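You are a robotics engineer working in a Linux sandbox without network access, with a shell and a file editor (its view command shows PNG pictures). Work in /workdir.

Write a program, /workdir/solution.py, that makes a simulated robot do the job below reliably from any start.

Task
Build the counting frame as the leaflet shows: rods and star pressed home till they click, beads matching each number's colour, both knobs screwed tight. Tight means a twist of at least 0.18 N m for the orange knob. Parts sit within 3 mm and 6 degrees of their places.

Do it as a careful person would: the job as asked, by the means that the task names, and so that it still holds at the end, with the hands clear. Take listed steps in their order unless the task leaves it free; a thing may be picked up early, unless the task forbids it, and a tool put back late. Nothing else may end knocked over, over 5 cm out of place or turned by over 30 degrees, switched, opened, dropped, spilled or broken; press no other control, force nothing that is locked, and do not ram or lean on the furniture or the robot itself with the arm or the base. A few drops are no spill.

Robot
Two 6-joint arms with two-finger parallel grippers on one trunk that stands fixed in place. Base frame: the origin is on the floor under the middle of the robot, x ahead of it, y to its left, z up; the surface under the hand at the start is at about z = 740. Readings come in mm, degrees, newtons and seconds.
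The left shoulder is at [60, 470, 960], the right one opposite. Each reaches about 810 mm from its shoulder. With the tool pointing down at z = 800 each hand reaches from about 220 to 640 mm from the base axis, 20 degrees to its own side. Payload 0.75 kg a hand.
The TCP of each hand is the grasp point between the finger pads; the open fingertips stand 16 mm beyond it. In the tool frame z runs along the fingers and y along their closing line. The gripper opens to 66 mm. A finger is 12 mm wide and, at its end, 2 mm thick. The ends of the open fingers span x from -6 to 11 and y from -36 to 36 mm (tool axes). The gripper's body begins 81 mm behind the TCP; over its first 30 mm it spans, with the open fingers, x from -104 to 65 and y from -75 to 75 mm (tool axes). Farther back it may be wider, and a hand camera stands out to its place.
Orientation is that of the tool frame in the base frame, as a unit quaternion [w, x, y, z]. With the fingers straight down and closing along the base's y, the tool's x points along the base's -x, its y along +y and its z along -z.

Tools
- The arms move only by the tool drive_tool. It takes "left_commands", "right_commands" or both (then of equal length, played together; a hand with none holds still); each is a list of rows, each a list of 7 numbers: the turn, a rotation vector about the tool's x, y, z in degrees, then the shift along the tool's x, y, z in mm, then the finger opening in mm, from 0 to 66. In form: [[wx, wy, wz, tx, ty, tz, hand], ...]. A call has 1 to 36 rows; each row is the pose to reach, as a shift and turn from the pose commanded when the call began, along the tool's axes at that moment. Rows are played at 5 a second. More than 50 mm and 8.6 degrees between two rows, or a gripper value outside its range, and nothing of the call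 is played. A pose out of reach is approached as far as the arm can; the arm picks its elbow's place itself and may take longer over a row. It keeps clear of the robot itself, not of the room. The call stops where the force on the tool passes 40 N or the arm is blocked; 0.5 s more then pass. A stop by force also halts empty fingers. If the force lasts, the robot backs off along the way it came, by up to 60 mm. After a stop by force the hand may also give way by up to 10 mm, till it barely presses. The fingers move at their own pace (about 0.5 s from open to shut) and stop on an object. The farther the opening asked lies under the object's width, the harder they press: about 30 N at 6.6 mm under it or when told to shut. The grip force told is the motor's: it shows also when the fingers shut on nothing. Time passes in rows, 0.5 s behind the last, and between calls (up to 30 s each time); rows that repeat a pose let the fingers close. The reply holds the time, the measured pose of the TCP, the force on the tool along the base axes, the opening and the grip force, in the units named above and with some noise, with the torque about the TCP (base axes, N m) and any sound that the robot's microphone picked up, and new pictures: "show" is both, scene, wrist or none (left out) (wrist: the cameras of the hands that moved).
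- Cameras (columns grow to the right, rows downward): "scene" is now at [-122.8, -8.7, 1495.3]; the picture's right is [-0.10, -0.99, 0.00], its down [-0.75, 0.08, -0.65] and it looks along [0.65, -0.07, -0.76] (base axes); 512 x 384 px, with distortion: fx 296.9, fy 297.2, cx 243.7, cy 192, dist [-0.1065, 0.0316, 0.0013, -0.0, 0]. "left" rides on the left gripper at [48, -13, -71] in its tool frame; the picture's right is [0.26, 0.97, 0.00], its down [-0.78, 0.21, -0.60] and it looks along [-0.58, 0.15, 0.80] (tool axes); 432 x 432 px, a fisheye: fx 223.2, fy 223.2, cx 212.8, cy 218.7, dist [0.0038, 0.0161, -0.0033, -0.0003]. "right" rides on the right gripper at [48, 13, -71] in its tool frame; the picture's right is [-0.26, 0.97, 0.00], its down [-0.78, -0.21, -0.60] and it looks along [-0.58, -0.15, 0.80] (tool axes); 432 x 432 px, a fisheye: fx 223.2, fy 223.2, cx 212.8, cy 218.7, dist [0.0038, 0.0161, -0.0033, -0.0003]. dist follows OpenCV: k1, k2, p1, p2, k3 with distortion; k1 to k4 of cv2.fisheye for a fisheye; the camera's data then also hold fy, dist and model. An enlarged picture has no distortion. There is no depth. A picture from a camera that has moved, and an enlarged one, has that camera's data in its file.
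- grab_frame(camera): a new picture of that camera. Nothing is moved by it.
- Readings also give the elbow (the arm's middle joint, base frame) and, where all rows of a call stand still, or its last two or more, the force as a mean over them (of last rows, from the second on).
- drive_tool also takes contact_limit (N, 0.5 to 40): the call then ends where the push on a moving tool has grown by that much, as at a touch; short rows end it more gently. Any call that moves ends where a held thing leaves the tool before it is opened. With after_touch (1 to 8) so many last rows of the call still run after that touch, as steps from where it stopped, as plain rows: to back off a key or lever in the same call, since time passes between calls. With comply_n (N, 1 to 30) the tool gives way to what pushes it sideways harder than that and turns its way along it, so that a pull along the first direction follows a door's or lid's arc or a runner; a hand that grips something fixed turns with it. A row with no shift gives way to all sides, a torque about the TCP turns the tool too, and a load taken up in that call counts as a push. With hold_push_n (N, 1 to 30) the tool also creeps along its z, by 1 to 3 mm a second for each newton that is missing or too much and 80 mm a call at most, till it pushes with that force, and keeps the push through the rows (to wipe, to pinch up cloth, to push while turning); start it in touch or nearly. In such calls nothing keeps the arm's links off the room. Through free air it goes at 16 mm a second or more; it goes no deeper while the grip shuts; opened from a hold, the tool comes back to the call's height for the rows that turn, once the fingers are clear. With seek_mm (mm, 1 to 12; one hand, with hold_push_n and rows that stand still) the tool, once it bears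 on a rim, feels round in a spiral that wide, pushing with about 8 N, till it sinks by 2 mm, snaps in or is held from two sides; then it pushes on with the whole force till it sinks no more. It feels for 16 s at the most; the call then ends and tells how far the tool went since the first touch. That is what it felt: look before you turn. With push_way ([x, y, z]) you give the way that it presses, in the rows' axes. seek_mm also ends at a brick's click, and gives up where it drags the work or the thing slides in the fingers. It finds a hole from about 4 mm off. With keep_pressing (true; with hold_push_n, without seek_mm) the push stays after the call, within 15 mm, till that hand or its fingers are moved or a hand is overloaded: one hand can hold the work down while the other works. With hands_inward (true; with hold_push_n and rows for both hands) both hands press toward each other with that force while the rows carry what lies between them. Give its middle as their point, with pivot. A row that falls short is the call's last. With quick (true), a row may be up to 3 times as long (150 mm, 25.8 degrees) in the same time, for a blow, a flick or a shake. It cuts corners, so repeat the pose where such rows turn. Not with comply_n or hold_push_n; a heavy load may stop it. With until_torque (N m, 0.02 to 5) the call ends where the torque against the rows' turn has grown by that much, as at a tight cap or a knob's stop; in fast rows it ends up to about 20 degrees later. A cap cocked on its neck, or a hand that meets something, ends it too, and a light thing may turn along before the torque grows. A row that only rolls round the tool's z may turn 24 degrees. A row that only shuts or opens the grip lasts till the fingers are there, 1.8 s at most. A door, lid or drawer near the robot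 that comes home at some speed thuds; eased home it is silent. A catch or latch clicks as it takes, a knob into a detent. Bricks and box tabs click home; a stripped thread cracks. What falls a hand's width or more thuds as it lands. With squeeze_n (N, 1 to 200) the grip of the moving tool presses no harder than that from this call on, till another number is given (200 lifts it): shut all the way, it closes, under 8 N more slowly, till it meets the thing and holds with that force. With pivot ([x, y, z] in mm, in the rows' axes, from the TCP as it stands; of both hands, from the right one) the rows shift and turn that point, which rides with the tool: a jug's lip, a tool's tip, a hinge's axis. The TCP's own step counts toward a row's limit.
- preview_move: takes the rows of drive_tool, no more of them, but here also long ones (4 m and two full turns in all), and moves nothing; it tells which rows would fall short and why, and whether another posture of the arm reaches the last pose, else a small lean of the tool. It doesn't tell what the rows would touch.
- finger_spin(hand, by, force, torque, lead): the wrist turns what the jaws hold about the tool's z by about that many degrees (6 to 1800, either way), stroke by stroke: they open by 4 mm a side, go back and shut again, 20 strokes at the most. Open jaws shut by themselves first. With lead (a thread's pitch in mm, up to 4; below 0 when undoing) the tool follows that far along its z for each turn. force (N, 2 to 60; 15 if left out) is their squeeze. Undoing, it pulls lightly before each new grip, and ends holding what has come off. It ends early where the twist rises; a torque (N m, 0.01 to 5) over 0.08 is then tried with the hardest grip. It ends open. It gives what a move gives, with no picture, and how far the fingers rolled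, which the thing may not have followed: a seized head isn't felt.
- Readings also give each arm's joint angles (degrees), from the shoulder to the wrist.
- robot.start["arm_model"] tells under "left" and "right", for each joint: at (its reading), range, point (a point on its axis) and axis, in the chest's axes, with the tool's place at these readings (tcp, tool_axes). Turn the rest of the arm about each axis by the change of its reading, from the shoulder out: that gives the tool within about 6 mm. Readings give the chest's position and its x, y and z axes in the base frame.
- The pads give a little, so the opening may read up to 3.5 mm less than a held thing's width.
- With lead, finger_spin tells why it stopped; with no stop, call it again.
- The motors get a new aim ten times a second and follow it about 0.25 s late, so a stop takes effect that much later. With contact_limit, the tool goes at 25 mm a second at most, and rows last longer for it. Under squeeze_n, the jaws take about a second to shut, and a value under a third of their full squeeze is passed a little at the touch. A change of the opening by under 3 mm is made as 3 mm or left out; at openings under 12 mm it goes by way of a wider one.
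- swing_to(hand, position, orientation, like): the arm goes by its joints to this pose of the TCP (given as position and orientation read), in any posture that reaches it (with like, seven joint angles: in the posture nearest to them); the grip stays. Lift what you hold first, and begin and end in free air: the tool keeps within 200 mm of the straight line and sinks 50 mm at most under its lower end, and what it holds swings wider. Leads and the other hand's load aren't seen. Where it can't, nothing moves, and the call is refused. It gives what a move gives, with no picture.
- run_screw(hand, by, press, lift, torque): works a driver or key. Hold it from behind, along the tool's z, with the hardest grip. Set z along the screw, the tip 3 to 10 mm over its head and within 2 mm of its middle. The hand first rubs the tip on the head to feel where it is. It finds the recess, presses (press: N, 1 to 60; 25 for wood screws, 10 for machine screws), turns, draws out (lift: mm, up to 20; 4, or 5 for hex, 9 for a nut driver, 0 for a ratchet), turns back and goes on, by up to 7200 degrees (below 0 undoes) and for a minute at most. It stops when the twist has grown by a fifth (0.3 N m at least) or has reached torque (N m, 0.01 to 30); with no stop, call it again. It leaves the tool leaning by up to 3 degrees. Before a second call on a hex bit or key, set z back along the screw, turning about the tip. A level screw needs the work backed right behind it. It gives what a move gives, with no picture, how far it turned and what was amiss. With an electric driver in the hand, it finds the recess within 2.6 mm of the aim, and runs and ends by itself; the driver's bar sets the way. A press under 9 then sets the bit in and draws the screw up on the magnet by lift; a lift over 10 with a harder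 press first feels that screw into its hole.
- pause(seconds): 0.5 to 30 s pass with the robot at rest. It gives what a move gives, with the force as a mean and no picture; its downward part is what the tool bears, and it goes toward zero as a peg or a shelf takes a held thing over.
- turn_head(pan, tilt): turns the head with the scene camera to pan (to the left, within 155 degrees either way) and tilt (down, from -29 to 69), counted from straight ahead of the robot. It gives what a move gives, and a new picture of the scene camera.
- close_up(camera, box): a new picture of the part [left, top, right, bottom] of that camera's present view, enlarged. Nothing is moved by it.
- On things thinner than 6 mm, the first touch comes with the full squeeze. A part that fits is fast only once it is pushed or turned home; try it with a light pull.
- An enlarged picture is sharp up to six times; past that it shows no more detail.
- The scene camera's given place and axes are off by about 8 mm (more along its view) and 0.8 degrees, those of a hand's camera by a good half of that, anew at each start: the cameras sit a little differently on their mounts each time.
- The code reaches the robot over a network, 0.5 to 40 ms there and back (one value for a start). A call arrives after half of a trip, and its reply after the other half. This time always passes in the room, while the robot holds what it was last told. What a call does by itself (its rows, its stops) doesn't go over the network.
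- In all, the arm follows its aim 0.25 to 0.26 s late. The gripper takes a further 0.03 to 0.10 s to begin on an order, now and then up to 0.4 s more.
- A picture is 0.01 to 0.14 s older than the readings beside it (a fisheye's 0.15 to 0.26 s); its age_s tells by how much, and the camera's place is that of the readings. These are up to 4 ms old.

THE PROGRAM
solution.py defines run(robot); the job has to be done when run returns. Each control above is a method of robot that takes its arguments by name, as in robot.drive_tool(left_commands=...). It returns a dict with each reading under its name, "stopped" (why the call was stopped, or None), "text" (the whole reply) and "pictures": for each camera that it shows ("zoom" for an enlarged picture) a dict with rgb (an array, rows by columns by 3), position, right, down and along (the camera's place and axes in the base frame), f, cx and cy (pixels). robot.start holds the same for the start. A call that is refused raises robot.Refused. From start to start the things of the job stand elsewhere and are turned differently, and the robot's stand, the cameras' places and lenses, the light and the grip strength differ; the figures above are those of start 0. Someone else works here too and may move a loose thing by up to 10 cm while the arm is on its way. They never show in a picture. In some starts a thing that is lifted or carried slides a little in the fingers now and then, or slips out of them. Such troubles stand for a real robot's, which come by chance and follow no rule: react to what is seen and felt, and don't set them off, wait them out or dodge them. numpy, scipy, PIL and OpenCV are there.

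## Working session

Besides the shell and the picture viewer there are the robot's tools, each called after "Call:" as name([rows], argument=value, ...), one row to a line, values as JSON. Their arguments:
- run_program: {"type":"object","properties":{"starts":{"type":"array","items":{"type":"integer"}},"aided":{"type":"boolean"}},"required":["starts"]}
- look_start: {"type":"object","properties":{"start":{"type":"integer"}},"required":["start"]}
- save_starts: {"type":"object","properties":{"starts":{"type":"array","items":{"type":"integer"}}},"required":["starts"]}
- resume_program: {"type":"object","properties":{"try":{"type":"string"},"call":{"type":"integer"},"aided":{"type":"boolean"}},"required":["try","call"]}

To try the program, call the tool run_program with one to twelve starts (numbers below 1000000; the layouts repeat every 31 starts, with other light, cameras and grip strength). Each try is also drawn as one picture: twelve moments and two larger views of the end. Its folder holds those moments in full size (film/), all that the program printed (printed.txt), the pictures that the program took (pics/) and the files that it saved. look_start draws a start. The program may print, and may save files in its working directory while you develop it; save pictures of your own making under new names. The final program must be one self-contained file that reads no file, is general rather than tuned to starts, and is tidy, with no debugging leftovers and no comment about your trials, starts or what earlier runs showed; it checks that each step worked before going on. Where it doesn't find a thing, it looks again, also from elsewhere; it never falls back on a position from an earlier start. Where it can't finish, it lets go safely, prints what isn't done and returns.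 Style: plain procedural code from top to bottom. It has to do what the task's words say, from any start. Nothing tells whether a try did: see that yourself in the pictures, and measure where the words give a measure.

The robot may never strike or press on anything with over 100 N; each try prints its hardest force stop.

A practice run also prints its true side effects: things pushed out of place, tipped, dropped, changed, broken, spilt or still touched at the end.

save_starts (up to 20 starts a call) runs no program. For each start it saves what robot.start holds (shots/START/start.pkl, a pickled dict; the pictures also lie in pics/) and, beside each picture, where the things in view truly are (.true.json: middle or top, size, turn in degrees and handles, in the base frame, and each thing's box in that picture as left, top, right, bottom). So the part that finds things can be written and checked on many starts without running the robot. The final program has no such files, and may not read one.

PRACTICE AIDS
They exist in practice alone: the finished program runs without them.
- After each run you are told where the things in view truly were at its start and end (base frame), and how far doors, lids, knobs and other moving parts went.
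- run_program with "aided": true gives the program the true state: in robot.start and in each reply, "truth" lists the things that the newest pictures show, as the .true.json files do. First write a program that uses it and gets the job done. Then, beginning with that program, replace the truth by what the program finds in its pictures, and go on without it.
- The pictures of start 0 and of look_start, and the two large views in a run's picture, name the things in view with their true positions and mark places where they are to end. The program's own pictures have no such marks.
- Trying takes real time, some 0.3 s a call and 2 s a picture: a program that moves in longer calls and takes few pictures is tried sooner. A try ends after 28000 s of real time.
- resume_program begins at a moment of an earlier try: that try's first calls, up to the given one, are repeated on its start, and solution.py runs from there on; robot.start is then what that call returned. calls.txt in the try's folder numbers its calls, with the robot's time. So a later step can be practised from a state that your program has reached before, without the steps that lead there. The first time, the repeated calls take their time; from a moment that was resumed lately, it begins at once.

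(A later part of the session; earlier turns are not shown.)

```bash
cd /workdir && cat src/d_*.py src/e_*.py src/f_*.py src/g_*.py
```

```text
# ---------------------------------------------------------------- the base
# Its frame lies in the middle of its top, with x from digit 1 to digit 4 and y toward the back.

BASE_HEIGHT, BASE_HALF = 30.0, np.array([145.0, 60.0, 0.0])
COLOURS = ('purple', 'blue', 'red', 'green')
HOLES = np.array([[along, 18.0, 0.0] for along in (-75, -25, 25, 75)])
POSTS = np.array([[along, 18.0, 0.0] for along in (-122, 122)])
POST_TOP, STUD_TOP = 98.0, 117.0
DIGIT_STROKES = (
    [[(-7, 8.9), (0.4, 14.9), (0.3, -15)], [(-7, -15), (7.7, -15)]],
    [[(-8.2, 9.5), (-6.2, 12.6), (-3.4, 14.3), (0.2, 15), (3.8, 14), (7, 11.3), (8.3, 7.4), (8.1, 4.1), (6.5, 1.2),
      (-9.1, -15), (8.4, -15.1)]],
    [[(-7.2, 11.4), (-4.6, 13.9), (0, 15), (3.6, 14.2), (7, 11.6), (8.2, 6.9), (6.7, 3.8), (4.3, 1.7), (0.9, 0.5), (-2.1, 0.6)],
     [(0.4, 0.7), (4.4, -0.4), (7.8, -3.4), (8.8, -8.4), (6.9, -12), (3.9, -14.3), (-1.1, -15.2), (-5.1, -13.9), (-7.9, -11.3)]],
    [[(4.6, -14.9), (4.7, 14.8), (-10.4, -6.2), (9.9, -6.2)]])


def distance_to_segments(points, starts, ends):
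    """The distance of each point from the nearest of these line segments."""
    spans, offsets = ends - starts, points[..., None, :] - starts
    share = np.clip(np.sum(offsets * spans, -1) / np.maximum(np.sum(spans * spans, -1), 1e-9), 0, 1)
    return length(offsets - share[..., None] * spans).min(-1)


def stroke_outline(strokes, middle, radius=2.69):
    """The outline of a digit that is drawn with a round pen."""
    starts = np.array([[*point, 0.0] for stroke in strokes for point in stroke[:-1]]) + middle
    ends = np.array([[*point, 0.0] for stroke in strokes for point in stroke[1:]]) + middle
    pieces = [ring(corner, radius, 7) for corner in np.unique(np.vstack([starts, ends]), axis=0)]
    for start, end in [*zip(starts, ends), *zip(ends, starts)]:
        count, way = max(round(length(end - start) / 2.5), 1), unit(end - start)
        points = start + np.outer((np.arange(count) + 0.5) / count, end - start) + radius * np.cross(way, UP)
        pieces.append((points, np.tile(way, (count, 1))))
    points, tangents = map(np.vstack, zip(*pieces))
    outside = distance_to_segments(points + 0.8 * np.cross(tangents, UP), starts, ends) > radius + 0.79
    return points[outside], tangents[outside]


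DIGITS = [(*stroke_outline(strokes, hole - [0, 50, 0]), colour) for strokes, hole, colour in zip(DIGIT_STROKES, HOLES, COLOURS)]
DIGIT_MIDDLES = np.array([points.mean(0) for points, _, _ in DIGITS])
BASE_FACE = np.array([[along, across, 0.0] for along in (-88, 88) for across in (-52, 25)])


def base_shape(empty_holes):
    holes = [(*map(np.vstack, zip(*[ring(hole, 4.18) for hole in HOLES[empty_holes]])), 'hole')] if empty_holes else []
    return lambda eye: DIGITS + holes


def base_guesses(view, height):
    """Poses of the base at which patches of the digits' paints stand in a row, the best first."""
    spots = [patches(view, painted(view.image, colour), height, 40, 520) for colour in COLOURS]
    guesses = []
    for first, second in itertools.combinations(range(4), 2):
        model = DIGIT_MIDDLES[second] - DIGIT_MIDDLES[first]
        for one, other in itertools.product(spots[first], spots[second]):
            scale = length(other - one) / length(model)
            if not 0.75 < scale < 1.33:
                continue
            axes = turn(UP * (bearing(other - one) - bearing(model)))
            places = one + scale * (DIGIT_MIDDLES - DIGIT_MIDDLES[first]) @ axes.T
            misses = np.array([min(length(found - place), default=99) for found, place in zip(spots, places)])
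            if np.sum(misses < 9) >= 3:
                middle = view.pose[:3, 3] + (places.mean(0) - view.pose[:3, 3]) / scale
                guesses.append((np.minimum(misses, 9).sum(), frame(middle - axes @ DIGIT_MIDDLES.mean(0), axes)))
    return [pose for _, pose in sorted(guesses, key=lambda guess: guess[0])]


def base_in_view(job, view, expected=None):
    """The base as fitted in a view, or None. It is sought where expected, then by its digits."""
    shape, best = base_shape(job.empty_holes), None
    guesses = base_guesses(view, job.table + BASE_HEIGHT)[:4]
    for guess in guesses if expected is None else [expected] + guesses:
        part = fit([view], new_part(shape, guess, [10, 10, 10, 4, 4, 4]), (6, 4, 3, 2, 1, 1))
        if part.support > 0.45 and part.count > 70 and (best is None or part.count > best.count):
            best = part
            if part.support > 0.7:
                break
    return best


# ---------------------------------------------------------------- calibration
# Every view of the base tells where a camera truly was. From these follow the errors of the joints
# and of the cameras' mounts. A new placement begins whenever the base may have moved.

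ARM_SPREAD = np.array([0.8] * 3 + [2.5] * 3 + [0.25] * 9 + [3.5, 3.5, 5.0, 0.3, 0.3, 0.3])
SCENE_SPREAD = np.array([8.0, 8.0, 16.0, 0.8, 0.8, 0.8])


def add_sighting(job, view, base):
    doubt = np.linalg.inv(base.certainty + 1e-3 * np.eye(6)) + np.diag([0.2] * 3 + [0.04] * 3) ** 2
    if view.joints is not None:
        slack = 0.07 * jacobian(view.camera, view.joints, base.pose[:3, 3])
        doubt += slack @ slack.T
    job.sightings.append(Record(camera=view.camera, joints=view.joints, seen=inverse(view.pose) @ base.pose,
                                weight=np.linalg.inv(np.linalg.cholesky(doubt)), placement=len(job.placements) - 1))


def calibration_misfits(values, job):
    """How badly the sightings agree, given the cameras' errors, the table's height and the placements."""
    placements = np.array([frame([x, y, values[48] + BASE_HEIGHT], yaw=yaw) for x, y, yaw in values[49:].reshape(-1, 3)])
    misfits = []
    for camera, error in zip((job.left, job.right, job.scene), np.split(values[:48], [21, 42])):
        own = [sighting for sighting in job.sightings if sighting.camera is camera]
        if not own:
            continue
        if camera is job.scene:
            eyes = camera.given @ stepped(np.eye(4), error)
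        else:
            joints = np.array([sighting.joints for sighting in own])
            eyes = forward(camera, joints + joint_errors(joints, error)) @ stepped(camera.mount, error[15:])
        steps = step_between(placements[[sighting.placement for sighting in own]], eyes @ np.array([sighting.seen for sighting in own]))
        misfits.append(np.einsum('nij,nj->ni', np.array([sighting.weight for sighting in own]), steps))
    prior = np.r_[values[:48] / np.r_[ARM_SPREAD, ARM_SPREAD, SCENE_SPREAD], (values[48] - TABLE) / 1.0]
    return np.r_[np.vstack(misfits).ravel(), prior]


def calibrate(job):
    """Fits the errors to all sightings, and tells how many times its expected size the misfit is."""
    values = np.r_[job.left.error, job.right.error, job.scene.error, job.table, np.ravel(job.placements)]
    result = least_squares(calibration_misfits, values, args=(job,), method='lm', ftol=1e-5)
    values = result.x
    job.left.error, job.right.error, job.scene.error = np.split(values[:48], [21, 42])
    job.table, job.placements = values[48], list(values[49:].reshape(-1, 3))
    x, y, yaw = job.placements[-1]
    job.base = frame([x, y, job.table + BASE_HEIGHT], yaw=yaw)
    for arm in (job.left, job.right):
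        arm.tool = true_tool(arm, arm.joints)
    return np.sqrt(np.sum(result.fun ** 2) / (6 * len(job.sightings)))


def viewing_pose(arm, target, distance, swivel=0.0, tilt=20.0, roll=0.0):
    """A pose from which the hand's camera sees the target past its fingertips, or None."""
    heading = bearing(target - arm.shoulder) + swivel * arm.sign
    for more in range(0, 25, 3):
        axes = tool_axes(heading, tilt + more, roll * arm.sign)
        pose = frame(target - axes @ (unit([-0.15, 0.04 * arm.sign, 1]) * distance + arm.mount[:3, 3]), axes)
        pose[2, 3] = max(pose[2, 3], TABLE + 210)
        if room_in_joints(arm, pose) > 4:
            return pose
    return None


def base_from_head(job):
    """Finds the base with the head's camera. Gives the close view and the fit, or None."""
    regions = [[[x, y + across, job.table] for x in (near, near + 330) for across in (-220, 220)]
               for near, y in ((370, 0), (190, 0), (300, -200), (300, 200))]
    for region in ([carry(job.base, BASE_FACE * 1.3)] if job.base is not None else []) + regions:
        base = base_in_view(job, look(job, job.scene, region))
        if base and base.pose[0, 3] < 700:
            view = look(job, job.scene, carry(base.pose, BASE_FACE), 8)
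            base = base_in_view(job, view, base.pose)
            if base:
                return view, base
    return None


def add_placement(job, view, base):
    job.placements.append(np.array([*base.pose[:2, 3], yaw_of(base.pose)]))
    job.base = frame([*base.pose[:2, 3], job.table + BASE_HEIGHT], yaw=yaw_of(base.pose))
    add_sighting(job, view, base)


def sight_base(job, arm, stations):
    """Views the base from these stations of a hand's camera, and tells how many showed it."""
    face, count = carry(job.base, BASE_FACE), 0
    for station in stations:
        pose = viewing_pose(arm, face.mean(0), *station)
        if pose is None:
            continue
        swing(arm, pose)
        view = look(job, arm, face, 12 if arm.error.any() else 45)
        base = base_in_view(job, view)
        if base:
            add_sighting(job, view, base)
            count += 1
    return count


def learn_errors(job):
    """Calibrates both arms and all cameras on the base where it stands."""
    stations = ((330, 0, 15, 0), (320, 40, 25, 75), (470, 25, 35, -60), (480, -10, 35, 40), (330, -45, 25, -75), (300, -15, 5, 60))
    for _ in range(3):
        job.sightings, job.placements = [], []
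        found = base_from_head(job)
        if found is None:
            continue
        add_placement(job, *found)
        counts = []
        for arm in (job.left, job.right):
            counts.append(sight_base(job, arm, stations))
            park(arm)
        if min(counts) >= 4 and calibrate(job) < 2.5:
            return
        job.left.error, job.right.error, job.scene.error, job.table = np.zeros(21), np.zeros(21), np.zeros(6), TABLE
    raise Stuck('the base is not seen well enough to calibrate the cameras on it')


def new_job(robot):
    """Parks the arms, so that the head's camera sees the whole table, and sets up the records."""
    job = Record(robot=robot, left=new_arm(robot, 'left'), right=new_arm(robot, 'right'), table=TABLE, base=None,
                 empty_holes=[0, 1, 2, 3], loose=[], built=[], rims=np.zeros((0, 4)), holder=np.zeros((0, 4)))
    park(job.left)
    park(job.right)
    picture = robot.turn_head(pan=0, tilt=50)['pictures']['scene']
    job.scene = Record(side='scene', lens=picture, given=picture_pose(picture), error=np.zeros(6), balance=None)
    return job


# ---------------------------------------------------------------- the loose parts
# The frame of each lies in its middle, with z along its hole or length. The rail's x runs along it,
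# and the star's x toward one of its points.

HEIGHTS = {'rod': 126.0, 'rail': 12.0, 'knob': 24.0, 'star': 13.0, **dict.fromkeys(COLOURS, 18.0)}
RADII = {'rod': 4.0, 'rail': 14.0, 'knob': 14.0, 'star': 26.0, **dict.fromkeys(COLOURS, 15.0)}
PAINT_OF = {'knob': 'orange', 'star': 'yellow', **{colour: colour for colour in COLOURS}}
TRAY_FLOOR, HOLDER_FLOOR, HOLDER_TOP = 5.0, 9.0, 35.0
RAIL_HALF, PEG_HEIGHT = 135.0, 9.0
RAIL_HOLES = np.array([[along, 0.0, 6.0] for along in (-122, -75, -25, 25, 75, 122)])


def rounded_rim(radius, height, rim):
    angles = np.radians([0, 22.5, 45, 67.5, 90])
    return list(zip(radius - rim + rim * np.cos(angles), height + np.sign(height) * rim * (np.sin(angles) - 1)))


def star_point(angle):
    corners = np.vstack([ring(level(angle) * 23, 3, 24)[0], level(angle + 36) * 14, level(angle - 36) * 14, np.zeros(3)])
    return np.vstack([corners + UP * 6.5, corners - UP * 6.5])


BODIES = {'knob': [lathe(rounded_rim(14, 12, 4) + [(14, -3.4)]), lathe([(8.7, -3.4), (8.7, -12)])],
          'star': [star_point(angle) for angle in range(0, 360, 72)],
          'post': [lathe([(9, -90), (9, -19.8), (8.2, -19)]), lathe([(4, -19), (4, -1.2), (2.8, 0)])],
          'rod': [lathe([(2.8, -63), (4, -61.8), (4, 61.8), (2.8, 63)])],
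          **dict.fromkeys(COLOURS, [lathe(rounded_rim(15, 9, 3.2) + rounded_rim(15, -9, 3.2))])}


def rail_shape(eye):
    corners = np.array([[RAIL_HALF * x, 14.0 * y, 6.0] for x, y in ((-1, -1), (1, -1), (1, 1), (-1, 1), (-1, -1))])
    sides = [(np.linspace(start, end, count + 2)[1:-1], np.tile(unit(end - start), (count, 1)))
             for start, end, count in zip(corners, corners[1:], (40, 8, 40, 8))]
    holes = [ring(hole, 4.45) for hole in RAIL_HOLES]
    return [(*map(np.vstack, zip(*holes)), 'hole'), (*map(np.vstack, zip(*sides)), 'wood')]


def rod_shape(eye):
    """The flanks of a rod, and the rims of its ends, more closely set."""
    points, tangents = silhouette(BODIES['rod'], eye, 0.6)
    kept = (np.abs(tangents[:, 2]) < 0.9) | (np.arange(len(points)) % 4 == 0)
    return [(points[kept], tangents[kept], 'wood')]


def post_shape(eye):
    """The outline of a post with its stud; its frame lies in the stud's tip."""
    points, tangents = silhouette(BODIES['post'], eye, 1.0)
    stud, shaft = points[:, 2] > -17, (points[:, 2] < -17) & (points[:, 2] > -85) & (np.arange(len(points)) % 2 == 0)
    return [(points[stud], tangents[stud], 'steel'), (points[shaft], tangents[shaft], 'wood')]


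def shape_of(kind):
    if kind in PAINT_OF:
        return lambda eye: [(*silhouette(BODIES[kind], eye, 1.5), PAINT_OF[kind])]
    return {'rail': rail_shape, 'rod': rod_shape, 'post': post_shape}[kind]


def fitted(views, kind, pose, spread, reaches=(4.0, 2.5, 1.5, 1.0), pivot=0.0, heights=(-np.inf, np.inf)):
    """A part fitted to views. Its spread holds for the point at the pivot's height, and only what lies between the heights shows."""
    def shape(eye):
        outlines = shape_of(kind)(eye + UP * pivot)
        showing = [(points[:, 2] > heights[0]) & (points[:, 2] < heights[1]) for points, _, _ in outlines]
        return [(points[kept] - UP * pivot, tangents[kept], edge) for (points, tangents, edge), kept in zip(outlines, showing)]

    part = fit(views, new_part(shape, pose @ frame(UP * pivot), spread), reaches)
    part.kind, part.pose = kind, part.pose @ frame(-UP * pivot)
    return part


def best_of(parts):
    return max(parts, key=lambda part: part.support, default=None)


def lying(position, heading):
    """The pose of a thing that lies on its side, with its z along the heading."""
    return frame(position, turn(UP * heading) @ turn([0, 90, 0]))


def painted_parts(job, view, kind):
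    """The beads of one colour, the knobs or the star that a view shows, upright or fallen over."""
    parts, floor = [], job.table + TRAY_FLOOR
    for place in patches(view, painted(view.image, PAINT_OF[kind]), floor + HEIGHTS[kind] / 2, 250, 2200):
        part = best_of(fitted([view], kind, frame(place, yaw=yaw), [6, 6, 3, 2, 2, 20 if kind == 'star' else 0.1])
                       for yaw in ((0, 18, 36, 54) if kind == 'star' else (0,)))
        if part.support < 0.8 and kind != 'star':
            place = on_level(view, project(view, place), floor + RADII[kind] - 2)[0]
            poses = [lying(place, heading) for heading in range(0, 360 if kind == 'knob' else 180, 30)]
            poses += [frame(place, turn([180, 0, 0]))] * (kind == 'knob')
            fallen = best_of(fitted([view], kind, pose, [6, 6, 3, 4, 4, 15]) for pose in poses)
            part = fallen if fallen.support > max(part.support + 0.15, 0.75) else part
        if part.support > 0.45:
            parts.append(part)
    return parts


def rod_tint(view):
    """How much greener than the wood round it each pixel is, as the rods' paler wood is."""
    image = cv2.GaussianBlur(view.image, (0, 0), 1.0)
    tint = image @ np.float32([-0.53, 1.0, -0.47]) / (image.sum(-1) + 30) * 1000
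    woody = (image[..., 2] < 0.85 * image[..., 0]) & (image[..., 2] > 0.45 * image[..., 0]) & (image[..., 0] > 60) & (tint < 25)
    around = cv2.medianBlur(np.clip(np.where(woody, tint, 0) * 4 + 128, 0, 255).astype(np.uint8), 31) / np.float32(4) - 32
    return np.clip(tint - around, -2, 6) * woody, woody


def rod_likeness(view, tint, woody, axis, height):
    """How much each pixel looks like the middle of a rod with this axis, at about this height."""
    pixels = np.moveaxis(np.indices(woody.shape)[::-1], 0, -1)
    places = on_level(view, pixels, height).reshape(*woody.shape, 3)
    along = unit(project(view, places + axis) - pixels)
    across = along[..., ::-1] * [1, -1]
    slopes = np.stack([cv2.Sobel(view.image, cv2.CV_32F, 1 - way, way) / 8 for way in (0, 1)], -1)
    edge = np.clip(length(np.sum(slopes * across[:, :, None], -1)) - length(np.sum(slopes * along[:, :, None], -1)), 0, 6).astype(np.float32)
    half = across * (RADII['rod'] * view.focal / length(places - view.pose[:3, 3]))[..., None]
    return (np.minimum(sample(edge, pixels + half), sample(edge, pixels - half)) * woody + tint).astype(np.float32)


def rods_along(view, likeness, axis, height, seen):
    """Rods with this axis whose upper end is at this height and shows for the length seen."""
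    ends = on_level(view, np.argwhere(likeness > 3)[:, ::-1], height)[:30000]
    if not len(ends):
        return []
    inside, beyond = (sample(likeness, project(view, ends[:, None] + np.outer(steps, axis)))
                      for steps in (-np.arange(1, seen, 3), np.arange(6, 24, 3)))
    scores = inside.mean(1) + 0.4 * (inside[:, :6].mean(1) - beyond.mean(1) - np.quantile(inside, 0.5, 1))
    rods = []
    while len(rods) < 6 and scores.max() > 3.0:
        end = ends[scores.argmax()]
        rods.append((scores.max(), end - axis * HEIGHTS['rod'] / 2))
        column = project(view, end + np.outer([100, -120], axis))
        scores[distance_to_segments(project(view, ends), column[:1], column[1:]) < 8 * view.focal / length(end - view.pose[:3, 3])] = 0
    return rods


def standing_rods(job, view):
    """The rods that stand upright in the holder."""
    top = job.table + HOLDER_FLOOR + HEIGHTS['rod']
    likeness = rod_likeness(view, *rod_tint(view), UP, top - 50)
    rods = []
    for score, middle in rods_along(view, likeness, UP, top, 95):
        rods.append(fitted([view], 'rod', frame(middle), [4, 4, 0.5, 1, 1, 0.1], (2, 1.5), 60.0, (-35, 70)))
        rods[-1].support *= min(score / 8, 1.0)
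    return [rod for rod in rods if rod.support > 0.35 and rod.pose[0, 3] > 330]


def rails_in_view(job, view):
    """The rail as found by the row of its holes."""
    grey, height = view.image.sum(-1), job.table + 22
    size = int(14 * view.focal / length(on_level(view, view.centre, height)[0] - view.pose[:3, 3])) | 1
    around = cv2.morphologyEx(grey, cv2.MORPH_CLOSE, cv2.getStructuringElement(cv2.MORPH_ELLIPSE, (size, size)))
    dark = (grey < 0.6 * around) & (view.image[..., 0] >= view.image[..., 2]) & (around > 150)
    spots, guesses = patches(view, dark, height, 10, 90), []
    for one, other in itertools.permutations(spots[:80], 2):
        if abs(length(other - one) - 50) < 5:
            places = (one + other) / 2 + np.outer(RAIL_HOLES[:, 0] / 50, other - one)
            misses = length(places[:, None] - spots).min(1)
            if np.sum(misses < 5 + np.abs(RAIL_HOLES[:, 0]) / 30) >= 4:
                guesses.append((np.minimum(misses, 9).sum(), frame((one + other) / 2 - UP * 6, yaw=bearing(other - one))))
    rail = best_of(fitted([view], 'rail', pose @ frame([0, 0, 6], turn([roll, 0, 0])) @ frame([0, 0, -6]), [10, 10, 10, 12, 12, 4], (6, 4, 3, 2, 1.5))
                   for _, pose in sorted(guesses, key=lambda guess: guess[0])[:4] for roll in (-25, 0, 25))
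    return [rail] if rail and rail.support > 0.4 else []


def parts_in_view(job, view, kind):
    if kind in PAINT_OF:
        return painted_parts(job, view, kind)
    return rails_in_view(job, view) if kind == 'rail' else standing_rods(job, view)


# ---------------------------------------------------------------- what lies on the table
# Obstacles are rows of balls: x, y, z and radius.

TILES = ((545, 0), (545, -340), (545, 340), (330, -230), (330, 230))
PLATFORM_EDGE, PLATFORM_TOP, LEAFLET_EDGE, TRAY_DEPTH = 180.0, 835.0, 715.0, 312.0


def balls(points, radius):
    points = np.reshape(points, (-1, 3))
    return np.c_[points, np.full(len(points), radius)]


def grid(*ticks):
    return np.array(list(itertools.product(*ticks)), float)


def balls_of(kind):
    if kind == 'rod':
        return balls(grid([0], [0], np.linspace(-59, 59, 21)), 4.0)
    if kind == 'rail':
        return balls(np.vstack([grid(np.linspace(-129, 129, 31), [-8, 8], [0]), UP * 9]), 6.2)
    half = HEIGHTS[kind] / 2 - 3
    return balls([ring(UP * height, RADII[kind] - 3, 14)[0] for height in (-half, 0, half)], 3.2)


BALLS = {kind: balls_of(kind) for kind in HEIGHTS}
BLOCK_BALLS = balls(grid(np.linspace(-138, 138, 24), np.linspace(-53, 53, 10), [-7]), 7.5)
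POST_BALLS = np.vstack([balls(grid([0], [0], np.arange(5, 92, 7)), 9.5), balls(grid([0], [0], np.arange(95, 114, 6)), 4.5)])


def placed(pose, cloud):
    return np.c_[carry(pose, cloud[:, :3]), cloud[:, 3]]


def obstacles(job, without=None):
    """All that a hand has to keep clear of, but for one part or one post, given by its number."""
    clouds = [job.rims, job.holder, placed(job.base, BLOCK_BALLS)]
    clouds += [placed(job.base @ frame(post), POST_BALLS) for number, post in enumerate(POSTS) if number is not without]
    clouds += [placed(job.base @ part.pose, BALLS[part.kind]) for part in job.built if part is not without]
    clouds += [placed(part.pose, BALLS[part.kind]) for part in job.loose if part is not without]
    return np.vstack(clouds)


def tray_rims(job, views):
    """The rims of the white trays, from the near part of the table as seen from above."""
    cell = 4.0
    xs, ys = np.arange(230, 600, cell), np.arange(-620, 620, cell)
    places = grid(xs, ys, [job.table + 17]).reshape(len(xs), len(ys), 3)
    white = np.zeros(places.shape[:2], np.uint8)
    for view in views:
        colours = sample(view.image, project(view, places))
        white |= in_picture(view, project(view, places)) & (colours[..., 2] > 0.8 * colours[..., 0]) & (colours.min(-1) > 75)
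    rims = [np.zeros((0, 4))]
    for contour in cv2.findContours(cv2.morphologyEx(white, cv2.MORPH_OPEN, np.ones((3, 3))), cv2.RETR_EXTERNAL, cv2.CHAIN_APPROX_SIMPLE)[0]:
        corners = cv2.boxPoints(cv2.minAreaRect(contour))[:, ::-1] * cell + [xs[0], ys[0]]
        one, other = np.c_[corners[np.argsort(corners[:, 0])[:2]], np.full(2, job.table + 11)]
        if cv2.contourArea(contour) * cell ** 2 > 8000 and 150 < length(other - one) < 320:
            across = unit(other - one)
            back = np.cross(across, UP) * np.sign(across[1])
            corners = np.array([one, other, other, one]) + 7 * np.outer([1, -1, -1, 1], across) + np.outer([9, 9, TRAY_DEPTH, TRAY_DEPTH], back)
            rims += [balls(np.linspace(start, end, 32), 7.0) for start, end in zip(corners, np.roll(corners, 1, 0))]
    return np.vstack(rims)


def on_the_frame(job, view, part):
    """Whether what looks like a part is rather something of the frame itself."""
    x, y, _ = np.abs(carry(inverse(job.base), part.pose[:3, 3]))
    if part.kind == 'rail':
        return x < BASE_HALF[0] and y < 45
    columns = carry(job.base, np.vstack([POSTS, HOLES[[hole for hole in range(4) if hole not in job.empty_holes]]]))
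    feet, tops = project(view, columns), project(view, columns + UP * STUD_TOP)
    spot = project(view, part.pose[:3, 3])
    gap = distance_to_segments(spot, feet, tops) * length(part.pose[:3, 3] - view.pose[:3, 3]) / view.focal
    flat = np.abs(carry(inverse(job.base), on_level(view, spot, job.base[2, 3]))[0])
    return gap < 16 or (part.kind == 'rod' and bool(np.all(flat[:2] < BASE_HALF[:2])))


def loose_in_view(job, view, kind):
    return [part for part in parts_in_view(job, view, kind) if part.pose[0, 3] < LEAFLET_EDGE + 10 and not on_the_frame(job, view, part)]


def note_holder(job):
    """Takes the holder to lie under the row of standing rods, once all four are seen."""
    rods = np.array([part.pose[:3, 3] for part in job.loose if part.kind == 'rod' and part.pose[2, 2] > 0.9])
    if len(rods) == 4:
        way = np.linalg.svd(rods - rods.mean(0))[2][0]
        middle = np.append(rods.mean(0)[:2], job.table + HOLDER_TOP - 8)
        job.holder = balls(middle + grid(np.arange(-92, 93, 11.5), [-8, 8]) @ [way, np.cross(UP, way)], 8.5)


def survey(job):
    """Looks the whole table over with the head's camera and notes the loose parts and the trays."""
    views = [look(job, job.scene, grid([x - 175, x + 185], [y - 175, y + 175], [job.table, job.table + 60])) for x, y in TILES]
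    job.rims, job.loose = tray_rims(job, views), []
    for kind, count in {'rod': 4, 'rail': 1, 'knob': 2, 'star': 1, 'purple': 1, 'blue': 2, 'red': 3, 'green': 4}.items():
        count -= sum(part.kind == kind for part in [*job.built, job.left.load, job.right.load] if part)
        found, kept = [part for view in views if count for part in loose_in_view(job, view, kind)], []
        for part in sorted(found, key=lambda part: -part.support * min(part.count, 40)):
            if all(length(part.pose[:3, 3] - other.pose[:3, 3]) > 20 for other in kept):
                kept.append(part)
        job.loose += kept[:count]
    note_holder(job)
    log('survey', [(p.kind, *p.pose[:3, 3].round().astype(int).tolist(), round(p.pose[2, 2].item(), 1), round(float(p.support), 2)) for p in job.loose])
```

```bash
cd /workdir && cat src/h_*.py src/ha_*.py src/i_*.py src/j_*.py
```

```text
# ---------------------------------------------------------------- moving among things

FINGER_BOXES = np.array([[[-7, 0, 4], [9, 4, 16]], [[-11, 0, -20], [13, 9, 4]], [[-18, 0, -48], [18, 16, -20]], [[-26, 0, -81], [26, 25, -48]]], float)
BODY_BOXES = np.array([[[34, -26, -100], [63, 26, -58]], [[-45, -75, -112], [65, 75, -81]], [[-104, -30, -140], [-45, 30, -88]],
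                       [[-55, -55, -260], [65, 55, -112]]], float)
CORNERS = grid([0, 1], [0, 1], [0, 1])


def hand_boxes(opening, load=None):
    """The hand and what it holds, as the low and high corners of boxes in the tool's frame."""
    finger = FINGER_BOXES + [0, opening / 2, 0]
    boxes = [finger, np.sort(finger * [1, -1, 1], 1), BODY_BOXES]
    if load:
        cloud = placed(load.grip, BALLS[load.kind][::2])
        boxes.append(np.stack([cloud[:, :3] - cloud[:, 3:], cloud[:, :3] + cloud[:, 3:]], 1))
    return np.vstack(boxes)


def clearance(pose, boxes, cloud):
    """How far the hand at this pose stays from the obstacles and from the robot's platform."""
    local = carry(inverse(pose), cloud[:, :3])
    near = np.all((local > boxes[:, 0].min(0) - 40) & (local < boxes[:, 1].max(0) + 40), 1)
    outside = np.maximum(np.maximum(boxes[:, 0] - local[near, None], local[near, None] - boxes[:, 1]), 0)
    corners = carry(pose, boxes[:, None, 0] + CORNERS * (boxes[:, None, 1] - boxes[:, None, 0]))
    platform = np.maximum(corners[..., 0] - PLATFORM_EDGE, corners[..., 2] - PLATFORM_TOP).min()
    return min(np.min(length(outside) - cloud[near, 3:], initial=30.0), platform)


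def lowest(pose, boxes):
    return carry(pose, boxes[:, None, 0] + CORNERS * (boxes[:, None, 1] - boxes[:, None, 0]))[..., 2].min()


def raised(arm, pose, height):
    """The joints for this pose lifted to a height, and drawn in as far as the arm's reach asks."""
    inward = level(bearing(arm.shoulder - pose[:3, 3]))
    for back in range(0, 200, 15):
        joints = joints_for(arm, shifted(pose, UP * max(height - pose[2, 3], 0) + inward * back))
        if joints[2] > JOINT_RANGE[2, 0] or height <= pose[2, 3]:
            break
    return joints


def between(start, end, stride=3.5):
    count = int(np.max(np.abs(end - start) * [1, 1, 1, 0.6, 0.6, 0.5]) / stride) + 1
    return list(np.linspace(start, end, count + 1)[1:])


def travel(job, arm, goal, opening=None):
    """Goes to a pose in free air by the lowest way that is clear of everything."""
    cloud, boxes = obstacles(job), hand_boxes(arm.width if arm.load else max(arm.width, opening or 0), arm.load)
    ends = min(clearance(pose, boxes, cloud) for pose in (arm.tool, goal))
    ways = []
    for height in np.arange(min(arm.tool[2, 3], goal[2, 3]), job.table + 380, 25):
        stops = [arm.joints, raised(arm, arm.tool, height), raised(arm, goal, height), joints_for(arm, goal)]
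        path = [joints for start, end in zip(stops, stops[1:]) if np.abs(end - start).max() > 0.05 for joints in between(start, end)] or stops[-1:]
        poses = true_tool(arm, np.array([fine for start, end in zip([arm.joints] + path, path) for fine in between(start, end, 1.5)]))
        room = min(min(clearance(pose, boxes, cloud), lowest(pose, boxes) - job.table - 8) for pose in poses)
        ways.append((min(room, 18, ends - 1) + min(min(map(room_of, path)) + 4, 0), -height, path))
        if ways[-1][0] >= min(18, ends - 1):
            break
    follow(arm, max(ways, key=lambda way: way[:2])[2], opening)


def retire(job, arm):
    """Takes a hand out of the other's way and out of the head's view."""
    if arm.tool[1, 3] * arm.sign < 380 or arm.tool[0, 3] > 300:
        travel(job, arm, frame([250, arm.sign * 430, TABLE + (200 if arm.load else 320)], tool_axes(0)))


def make_way(job, arm):
    retire(job, job.right if arm is job.left else job.left)


def nearest_arm(job, place):
    return min(job.left, job.right, key=lambda arm: length(place[:2] - arm.shoulder[:2]))


def lift(arm, rise, speed=10.0):
    follow(arm, [raised(arm, arm.tool, arm.tool[2, 3] + height) for height in np.linspace(0, rise, int(rise / speed) + 2)[1:]])


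def commanded(arm):
    return rest_command(arm, arm.joints) if arm.command is None else backward(arm, arm.command)


def press(arm, pose, point, force, rows=8):
    """Presses down with a point of the tool's frame, harder row by row, while the tool heads for the pose."""
    joints = joints_for(arm, pose)
    lead = np.degrees(jacobian(arm, joints, carry(pose, point))[2]) * -force / 1000 / STIFFNESS
    start, end = commanded(arm), rest_command(arm, joints) + lead + 0.5 * droop(arm, joints)[1] * np.eye(6)[1]
    return play(arm, [*np.linspace(start, end, rows + 1)[1:], end, end])


def come_down(arm, goal, point, correction, rise=10.0, speed=4.0):
    """Comes straight down to a pose, aiming beside it by a step about a point of the tool's frame. Gives the step that is missed."""
    tip = frame(point)
    aim = shifted(stepped(goal @ tip, correction) @ inverse(tip), 1.2 * level(bearing(goal[:3, 3] - arm.shoulder)) - 0.8 * UP)
    line(arm, shifted(aim, UP * rise), aim, speed=speed)
    return step_between(arm.tool @ tip, goal @ tip) * [1, 1, 1, 0, 0, 1]


def settle(arm, goal, point, tolerance, span=0.0, rise=10.0):
    """Comes down to a pose till that is exact, and gives the correction for the joints' friction.
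    The span is how far the held thing stands out from the point."""
    correction = np.zeros(6)
    for gain in (0.7, 0.5, 0.4, 0.4):
        miss = come_down(arm, goal, point, correction, rise, max(rise / 5, 4.0))
        log('   settle', miss)
        if miss[2] < -7:
            raise Mishap(f'the {arm.side} hand came down on something')
        correction, rise = correction + gain * np.clip(miss, -6, 6), 10.0
        if length(miss[:2]) + span * abs(np.radians(miss[5])) < tolerance and abs(miss[2]) < 2.0:
            break
    return correction


def set_grip(arm, opening):
    play(arm, [commanded(arm)] * 2, opening)


def let_go(arm, opening, rise=45.0):
    """Opens the fingers with the arm at ease, and lifts the hand off."""
    play(arm, [rest_command(arm, arm.joints)] * 2)
    set_grip(arm, opening)
    arm.load = None
    if rise:
        lift(arm, rise)


def pinches(arm, place, tilt):
    """Tool axes with a level closing line and this tilt, from all sides that the arm may come from."""
    swivels = range(-150, 151, 15) if tilt == 0 else range(-90, 91, 15)
    return [tool_axes(bearing(place - arm.shoulder) + swivel, tilt) for swivel in swivels]


def ease(arm, poses):
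    """A mark for how well the arm's joints manage these poses; it falls steeply near their limits."""
    joints = np.array([joints_for(arm, pose) for pose in poses])
    room = min(map(room_of, joints))
    return min(room, 12) / 4 + 3 * min(room - 2, 0) - np.abs(joints[:, 3]).max() / 50 - np.abs(joints[:, 5]).max() / 150


# ---------------------------------------------------------------- looking again

def hand_views(job, places):
    """Views of these places on the table from above, each by the nearer hand's camera."""
    for x, y in places:
        place = np.array([x, y, job.table])
        arm = nearest_arm(job, place)
        pose = None if arm.load else viewing_pose(arm, place, 340, 0, 5)
        if pose is not None:
            make_way(job, arm)
            travel(job, arm, pose, OPEN)
            yield look(job, arm, place + grid([-140, 140], [-140, 140], [0]))


def find_base(job):
    """Notes where the base stands now. Where the head doesn't see it, the hands look for it."""
    retire(job, job.left)
    retire(job, job.right)
    found = base_from_head(job)
    if found is None:
        x, y = job.base[:2, 3]
        for view in hand_views(job, [(x, y), (x + 60, y - 60), (x + 60, y + 60), (x - 40, y - 100), (x - 40, y + 100)]):
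            base = base_in_view(job, view, job.base)
            if base:
                found = view, base
                break
        retire(job, job.left)
        retire(job, job.right)
    if found is None:
        raise Stuck('the base is not to be seen')
    add_placement(job, *found)


def search(job, kind):
    """Looks for a part that the head doesn't see, with the hands' cameras."""
    for view in hand_views(job, [(x, side * y) for side in (1, -1) for x, y in ((230, 110), (420, 60), (280, 330), (540, 260), (540, 460))]):
        found = loose_in_view(job, view, kind)
        if found:
            job.loose.append(best_of(found))
            return


# ---------------------------------------------------------------- bringing the base within reach
# The base is too far off for upright work and too heavy to lift. Drawn by a post, it follows like a trailer.

TRAILER, WORKING_PLACE = 225.0, 285 - 10j
PULLS = np.array([[post, heading, distance] for post in (0, 1) for heading in range(0, 360, 15) for distance in (20, 45, 80, 130, 190)], float)


def spots(states, points):
    """Where points of the base's top lie for states of x, y and yaw, as complex numbers."""
    return (states[..., 0] + 1j * states[..., 1])[..., None] + np.exp(1j * np.radians(states[..., 2:])) * (points[..., 0] + 1j * points[..., 1])


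def pulled(states, pulls, share=1.0):
    """The states after pulls of post, heading and distance."""
    post = (POSTS[:, 0] + 1j * POSTS[:, 1])[pulls[..., 0].astype(int)]
    yaw, heading = np.radians(states[..., 2]), np.radians(pulls[..., 1])
    skew = wrap(yaw + np.angle(post) - heading, 2 * np.pi)
    turned = yaw + 2 * np.arctan(np.tan(skew / 2) * np.exp(-share * pulls[..., 2] / TRAILER)) - skew
    middle = states[..., 0] + 1j * states[..., 1] + share * pulls[..., 2] * np.exp(1j * heading) + post * (np.exp(1j * yaw) - np.exp(1j * turned))
    return np.stack([middle.real, middle.imag, np.degrees(turned)], -1)


def crowding(states, cloud):
    """How far the base, with a margin round it, reaches into things or beyond the free part of the table."""
    local = (cloud[:, 0] + 1j * cloud[:, 1] - spots(states, np.zeros((1, 2)))) * np.exp(-1j * np.radians(states[..., 2:]))
    depth = np.minimum(BASE_HALF[0] - np.abs(local.real), BASE_HALF[1] - np.abs(local.imag)) + cloud[:, 3] + 12
    corners = spots(states, grid([-1, 1], [-1, 1]) * BASE_HALF[:2]).real
    return np.maximum.reduce([depth.max(-1, initial=0), 215 - corners.min(-1), corners.max(-1) - LEAFLET_EDGE])


def astray(states):
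    """How far the base's ends are from standing across the table at the working place."""
    ends = spots(states, POSTS * [1, 0, 0]) - WORKING_PLACE
    return np.minimum(*(np.abs(ends - way * 1j * POSTS[:, 0]).max(-1) for way in (1, -1)))


def free_arms(job):
    return [arm for arm in (job.left, job.right) if not arm.load]


def plan_pull(job):
    """The first of the few pulls that best bring the base to the working place."""
    cloud = np.vstack([job.rims[::2], *(placed(part.pose, BALLS[part.kind])[::5] for part in job.loose)])
    states, firsts, costs, best = job.placements[-1][None], np.zeros(1, int), np.zeros(1), []
    cloud = cloud[(np.abs(cloud[:, 1]) < 420) & (cloud[:, 2] < job.table + BASE_HEIGHT + 10)]
    for depth in range(5):
        before, pull = np.divmod(np.arange(len(states) * len(PULLS)), len(PULLS))
        after = pulled(states[before], PULLS[pull])
        hitch = np.stack([spots(state, POSTS[PULLS[pull, 0].astype(int), None])[:, 0] for state in (states[before], after)])
        reach = np.min([np.abs(hitch - complex(*arm.shoulder[:2])).max(0) for arm in free_arms(job)], 0)
        swung = np.abs(after[:, 2] - states[before, 2])
        cost = costs[before] + 14 + 0.03 * PULLS[pull, 2] + 0.15 * np.maximum(reach - 620, 0) + 0.3 * swung * (swung > 25)
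        order = np.argsort(np.where((reach < 715) & (swung < 36), cost + astray(after), np.inf))[:1500]
        order = order[(reach[order] < 715) & (swung[order] < 36)]
        start = crowding(states, cloud)[before[order]]
        for share in (0.33, 0.67, 1.0):
            cost[order] += 1.5 * np.maximum(crowding(pulled(states[before[order]], PULLS[pull[order]], share), cloud) - start * (1 - share), 0)
        order = order[np.argsort(cost[order] + astray(after[order]))]
        order = order[np.sort(np.unique(np.round(after[order] / [20, 20, 8]), axis=0, return_index=True)[1])][:120]
        if not len(order):
            break
        states, firsts, costs = after[order], (pull[order] if depth == 0 else firsts[before[order]]), cost[order]
        best += zip(costs + 3 * np.maximum(astray(states) - 12, 0), firsts)
    if not best:
        raise Stuck('neither post of the base is within reach')
    return PULLS[min(best)[1]]


def plan_post_grip(job, pull):
    """The arm and the poses at which it takes the post and lets it go."""
    number, way = int(pull[0]), level(pull[1]) * pull[2]
    post, cloud, plans = carry(job.base, POSTS[number]), obstacles(job, number), []
    own, swung = placed(frame(post), POST_BALLS), pulled(job.placements[-1], pull)[2] - job.placements[-1][2]
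    for arm, tilt, height in itertools.product(free_arms(job), (0, 15, 30, 45), (35, 50, 65, 82)):
        if length(post[:2] - arm.shoulder[:2]) > 760:
            continue
        for axes in pinches(arm, post, tilt):
            start = frame(post + UP * height, axes)
            end = frame(start[:3, 3] + way, turn(UP * swung) @ axes)
            mark = ease(arm, [start, end, shifted(start, UP * (160 - height)), shifted(end, UP * (160 - height))])
            mark += 3 * abs(axes[:, 1] @ unit(way)) - height / 25
            if mark > max([plan[0] for plan in plans], default=-60):
                room = min(clearance(start, hand_boxes(40), cloud), clearance(start, hand_boxes(40)[8:], own))
                plans.append((mark + 1.5 * min(room - 6, 0), arm, start, end))
    if not plans:
        raise Stuck('no hand can take the base by a post')
    return max(plans, key=lambda plan: plan[0])[1:]


def pull_base(job, pull):
    """Makes one pull, unless the post is no longer where it was seen."""
    arm, start, end = plan_post_grip(job, pull)
    make_way(job, arm)
    rise = job.base[2, 3] + 160 - start[2, 3]
    travel(job, arm, shifted(start, UP * rise), 40.0)
    tip = job.base @ frame(POSTS[int(pull[0])] + UP * STUD_TOP)
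    post = fitted([look(job, arm, carry(tip, [[0, 0, 0], [0, 0, -50]]), 20)], 'post', tip, [5, 5, 1, 1, 1, 0.1], (7, 4, 2.5, 1.5, 1))
    log('post', arm.side, 'support', post.support, 'shift', post.pose[:3, 3] - tip[:3, 3], 'joints', arm.joints)
    if post.support < 0.3:
        return
    shift = (post.pose[:3, 3] - tip[:3, 3]) * [1, 1, 0]
    try:
        settle(arm, shifted(start, shift), np.zeros(3), 2.5, rise=rise)
        set_grip(arm, SHUT)
        log('grip', arm.width, arm.reply[arm.side + '_grasp_force'])
        if 12 < arm.width < 22:
            line(arm, shifted(end, shift), speed=10.0)
            log('pulled', step_between(shifted(end, shift), arm.tool), arm.width, arm.force)
    except Mishap as mishap:
        log('MISHAP', mishap)
        pass
    let_go(arm, 40.0, rise)


def bring_base(job):
    """Draws the base till it stands across the table at the working place, within both arms' reach."""
    for _ in range(16):
        if astray(job.placements[-1]) < 24:
            return
        pull = plan_pull(job)
        log('state', job.placements[-1], 'pull', pull, 'expect', pulled(job.placements[-1], pull))
        pull_base(job, pull)
        find_base(job)
    if astray(job.placements[-1]) > 60:
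        raise Stuck('the base could not be brought within reach')


def set_up_base(job):
    """Brings the base to the working place, and refines the calibration there."""
    bring_base(job)
    for arm in free_arms(job):
        sight_base(job, arm, ((300, 0, 15, 0), (300, 30, 20, 50), (300, -30, 20, -40)))
        park(arm)
    log('calibration', calibrate(job), job.placements[-1], job.table)


# ---------------------------------------------------------------- picking up

# The height on the part at which it is pinched, how far along the fingers that lies, and its width there.
PINCH = {'rod': (48.0, 3.0, 8.0), 'rail': (1.5, 10.0, 28.0), 'knob': (3.5, 10.0, 28.0), 'star': (1.5, 11.0, 44.0),
         **dict.fromkeys(COLOURS, (2.5, 10.0, 30.0))}
SPIN_STEP = {'rail': 180, 'star': 72}
TILTS = (0, 10, 20, 30, 40, 50, -40, -50)
FLIP = frame(np.zeros(3), turn([0, 180, 0]))


def upright(part):
    return part.pose[2, 2] > 0.75


def hold_of(kind, spin, tilt, along=0.0, back=0.0):
    """The tool's pose in the frame of a part that it pinches."""
    height, depth, _ = PINCH[kind]
    axes = tool_axes(spin, tilt)
    return frame([along, 0, height] - (depth + back) * axes[:, 2], axes)


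def holds_of(part, tilt):
    """The ways to pinch a part with this tilt of the tool against its axis, in groups that are alike
    for what follows, each with what it costs."""
    if part.kind == 'rail':
        return [([hold_of('rail', spin, tilt, along, back)], abs(along) / 20 + back / 2)
                for spin in (0, 180) for along in (0, -50, 50) for back in (0, 4.5)]
    if part.kind == 'star':
        return [([shifted(hold_of('star', point + side, tilt), 4.0 * level(point))], 0) for point in range(0, 360, 72) for side in (90, -90)]
    if abs(part.pose[2, 2]) > 0.75:
        return [([hold_of(part.kind, spin, tilt) for spin in range(0, 360, 15)], 0)]
    return [([hold_of(part.kind, bearing(part.pose[2, :2]) + 180 * (tilt > 0), tilt, 0, 12 * (part.kind == 'rod'))], 0)]


def best_pose(job, arm, poses, opening, cloud, rise):
    """The best of these working poses by the room in the joints and round the hand, with its mark."""
    best, boxes = (-np.inf, None), hand_boxes(opening)
    for mark, pose in sorted([(ease(arm, [pose, shifted(pose, UP * rise)]), pose) for pose in poses if pose[2, 2] < -0.5], key=lambda pair: -pair[0]):
        if mark > best[0]:
            room = min(clearance(pose, boxes, cloud), clearance(shifted(pose, UP * 15), boxes, cloud), lowest(pose, boxes) - job.table + 4)
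            best = max(best, (mark + 0.25 * min(room - 8, 0) + 2.5 * min(room - 2, 0), pose), key=lambda pair: pair[0])
    return best


def spun(target, kind):
    """The poses of a part that are as good as the target, given its symmetry."""
    return [target @ frame(np.zeros(3), yaw=spin) for spin in range(0, 360, SPIN_STEP.get(kind, 15))]


def plan_pick(job, arm, part, target, tilts):
    """The best way to take a part such that it can be brought to the target too."""
    cloud, width, best = obstacles(job, part), PINCH[part.kind][2], Record(mark=-np.inf)
    turned = [] if upright(part) or part.kind in ('knob', 'rail') else [part.pose @ FLIP]
    for pose, tilt, gap in itertools.product([part.pose] + turned, tilts, (18.0, 9.0)):
        for group, cost in holds_of(Record(kind=part.kind, pose=pose), tilt):
            cost += min(abs(tilt), 50) / 25 + (18 - gap) / 6
            if 6 - cost > best.mark:
                mark, tool = best_pose(job, arm, [pose @ hold for hold in group], width + gap, cloud, 45)
                if mark + 3 - cost > best.mark:
                    mark += best_pose(job, arm, [goal @ group[0] for goal in spun(target, part.kind)], width + 8, cloud, 35)[0] - cost
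                    if mark > best.mark:
                        best = Record(mark=mark, arm=arm, part=part, pose=pose, tool=tool, opening=width + gap)
    return best


def look_at_part(job, arm, part):
    """The part as the hand's camera finds it at or near its noted place, or None."""
    kind, standing = part.kind, part.kind == 'rod' and upright(part)
    points = carry(part.pose, [[0, 0, 63], [0, 0, -10]] if kind == 'rod' else [[-80, 0, 0], [80, 0, 0]] if kind == 'rail' else [[0, 0, 0]])
    view = look(job, arm, points, RADII[kind] + 14)
    spread = [6, 6, 3, 8, 8, 3] if kind == 'rail' else [6, 6, 2.5, 0.7, 0.7, 0.1] if standing else [6, 6, 2.5, 2, 2, 0.1 if upright(part) and kind != 'star' else 8]
    guesses = [part.pose] + ([shifted(part.pose, 6 * level(angle)) for angle in range(0, 360, 60)] if kind in ('rod', 'rail') else [])
    fits = [fitted([view], kind, guess, spread, (7, 4, 2.5, 1.5, 1, 1), *((60.0, (-25, 70)) if standing else ())) for guess in guesses]
    seen = max(fits, key=lambda fit: fit.support - 0.04 * standing * length(step_between(part.pose, fit.pose)[3:]))
    log('look', kind, 'support', seen.support, seen.count, 'step', step_between(part.pose, seen.pose))
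    return seen if seen.support > 0.45 and seen.count > 25 else None


def holding(arm):
    return arm.load is not None and abs(arm.width + 1.5 - PINCH[arm.load.kind][2]) < (3.5 if arm.load.kind == 'rod' else 7)


def look_at_load(job, arm):
    """Measures how the part sits in the hand, where it may have slid or swung."""
    load, kind = arm.load, arm.load.kind
    points = [[0, 0, 63], [0, 0, -63]] if kind == 'rod' else [[-125, 0, 0], [75, 0, 0], [-75, 0, 0], [125, 0, 0]] if kind == 'rail' else [[0, 0, 0]]
    view = look(job, arm, carry(arm.tool @ load.grip, points), RADII[kind] + 12)
    view.pose, pinch = inverse(arm.tool) @ view.pose, frame(UP * PINCH[kind][1])
    spread, window = ([1, 1, 1.5, 1, 3, 1], (PINCH[kind][0], (-70, 28))) if kind == 'rod' else ([4, 1.5, 4, 1, 3, 3 if kind in SPIN_STEP else 1], ())
    fits = []
    for swing_angle, slide in itertools.product((0, 5, -5, 10, -10, 18, -18), (0, 6, -6)):
        guess = pinch @ frame(UP * slide, turn([0, swing_angle, 0])) @ inverse(pinch) @ load.grip
        fits.append((fitted([view], kind, guess, spread, (5, 3, 2, 1.5, 1, 1), *window), 0.005 * abs(swing_angle) + 0.01 * abs(slide)))
        if fits[0][0].support > (0.85 if kind == 'rod' else 0.55):
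            break
    seen = max(fits, key=lambda pair: pair[0].support - pair[1])[0]
    log('load', kind, 'support', seen.support, seen.count, len(fits), 'step', step_between(load.grip, seen.pose), 'grip', seen.pose[:3, 3])
    if not holding(arm) or seen.count < 15:
        raise Mishap(f'the {kind} is not seen in the hand')
    load.grip = seen.pose


def pick(job, plan):
    """Takes a part and lifts it."""
    arm, kind = plan.arm, plan.part.kind
    log('PICK', kind, arm.side, plan.mark, plan.opening, joints_for(arm, plan.tool), 'tilt', np.degrees(np.arccos(-plan.tool[2, 2])), plan.pose[:3, 3])
    make_way(job, arm)
    travel(job, arm, shifted(plan.tool, UP * 45), plan.opening)
    seen = look_at_part(job, arm, Record(kind=kind, pose=plan.pose))
    if seen is None:
        raise Mishap(f'the {kind} is not where it was')
    pose = seen.pose @ inverse(plan.pose) @ plan.tool
    settle(arm, pose, UP * PINCH[kind][1], 0.7 if kind == 'knob' else 1.8, rise=35.0)
    if kind == 'rod' and not upright(seen):
        line(arm, shifted(arm.tool, -3 * UP), speed=2.0)
    set_grip(arm, SHUT)
    grip = inverse(arm.tool) @ seen.pose
    arm.load = Record(kind=kind, grip=shifted(grip, [0, (inverse(pose) @ seen.pose - grip)[1, 3], 0]))
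    log('grip', arm.width, step_between(pose, arm.tool), arm.reply[arm.side + '_grasp_force'])
    if not holding(arm):
        let_go(arm, plan.opening)
        raise Mishap(f'the fingers missed the {kind}')
    job.loose = [other for other in job.loose if other is not plan.part]
    lift(arm, 42.0)


def put_down(job, arm, place):
    """Sets the held part down at a pose on the table."""
    load = arm.load
    look_at_load(job, arm)
    pose = best_pose(job, arm, [goal @ inverse(load.grip) for goal in spun(place, load.kind)], arm.width + 10, obstacles(job), 35)[1]
    if pose is None:
        raise Mishap(f'the {load.kind} sits askew in the hand')
    travel(job, arm, shifted(pose, UP * 35))
    line(arm, shifted(pose, UP * 10), shifted(pose, -UP), speed=4.0)
    job.loose.append(Record(kind=load.kind, pose=frame((arm.tool @ load.grip)[:3, 3], (pose @ load.grip)[:3, :3]), support=1.0))
    let_go(arm, PINCH[load.kind][2] + 12)


def resting_places(job, part, arm, standing):
    """Free places on the table from which this arm takes a part easily, upright or on its side."""
    cloud, places = obstacles(job, part), []
    for spot in grid(range(250, 520, 30), range(-330, 331, 30), [job.table]):
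        heading = bearing(spot - arm.shoulder)
        place = frame(spot + UP * HEIGHTS[part.kind] / 2, yaw=heading) if standing else lying(spot + UP * RADII[part.kind], heading + 90)
        if 330 < length(spot[:2] - arm.shoulder[:2]) < 550:
            body = placed(place, BALLS[part.kind][::3])
            if np.min(length(body[:, None, :2] - cloud[:, :2]) - cloud[:, 3]) > 32:
                places.append(place)
    return places


def plan_relay(job, part, target):
    """A plan for laying a part elsewhere or another way up, such that it can then be brought to the target."""
    last, first = nearest_arm(job, target[:3, 3]), nearest_arm(job, part.pose[:3, 3])
    best, spot = Record(mark=-np.inf), None
    for standing in (False,) if part.kind == 'rod' else (True, False):
        places = resting_places(job, part, last if standing else first, standing)
        places.sort(key=lambda place: abs(length(place[:2, 3] - first.shoulder[:2]) - 480))
        if standing:
            places = (place for place in places if best_pose(job, last, [place @ hold for hold in holds_of(Record(kind=part.kind, pose=place), 0)[0][0]],
                                                            PINCH[part.kind][2] + 18, obstacles(job, part), 45)[0] > 2)
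        for place in itertools.islice(places, 5):
            plan = plan_pick(job, first, part, place, TILTS if standing else (90, 60, 120, 135))
            if plan.mark > best.mark:
                best, spot = plan, place
        if best.mark > -6:
            break
    return best, spot


def fetch(job, kind, target):
    """Takes a part of this kind such that it can be brought to the target, by way of the table if need be. Gives the arm."""
    for _ in range(4):
        parts = [part for part in job.loose if part.kind == kind]
        if not parts:
            raise Mishap(f'no loose {kind} is to be seen')
        plans = [plan_pick(job, arm, part, target, (0,) if kind == 'knob' else TILTS)
                 for part in parts for arm in (job.left, job.right) if length(part.pose[:2, 3] - arm.shoulder[:2]) < 780]
        plan = max(plans + [Record(mark=-np.inf)], key=lambda plan: plan.mark)
        relay, spot = plan_relay(job, min(parts, key=lambda part: part.pose[0, 3]), target) if plan.mark < -2 else (plan, None)
        log('plans', kind, plan.mark, relay.mark, None if spot is None else spot[:3, 3])
        if max(plan.mark, relay.mark) < -25:
            raise Stuck(f'no hand can take the {kind} as it lies')
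        if plan.mark > relay.mark - 4:
            pick(job, plan)
            return plan.arm
        pick(job, relay)
        put_down(job, relay.arm, spot)
    raise Mishap(f'the {kind} could not be taken')
```

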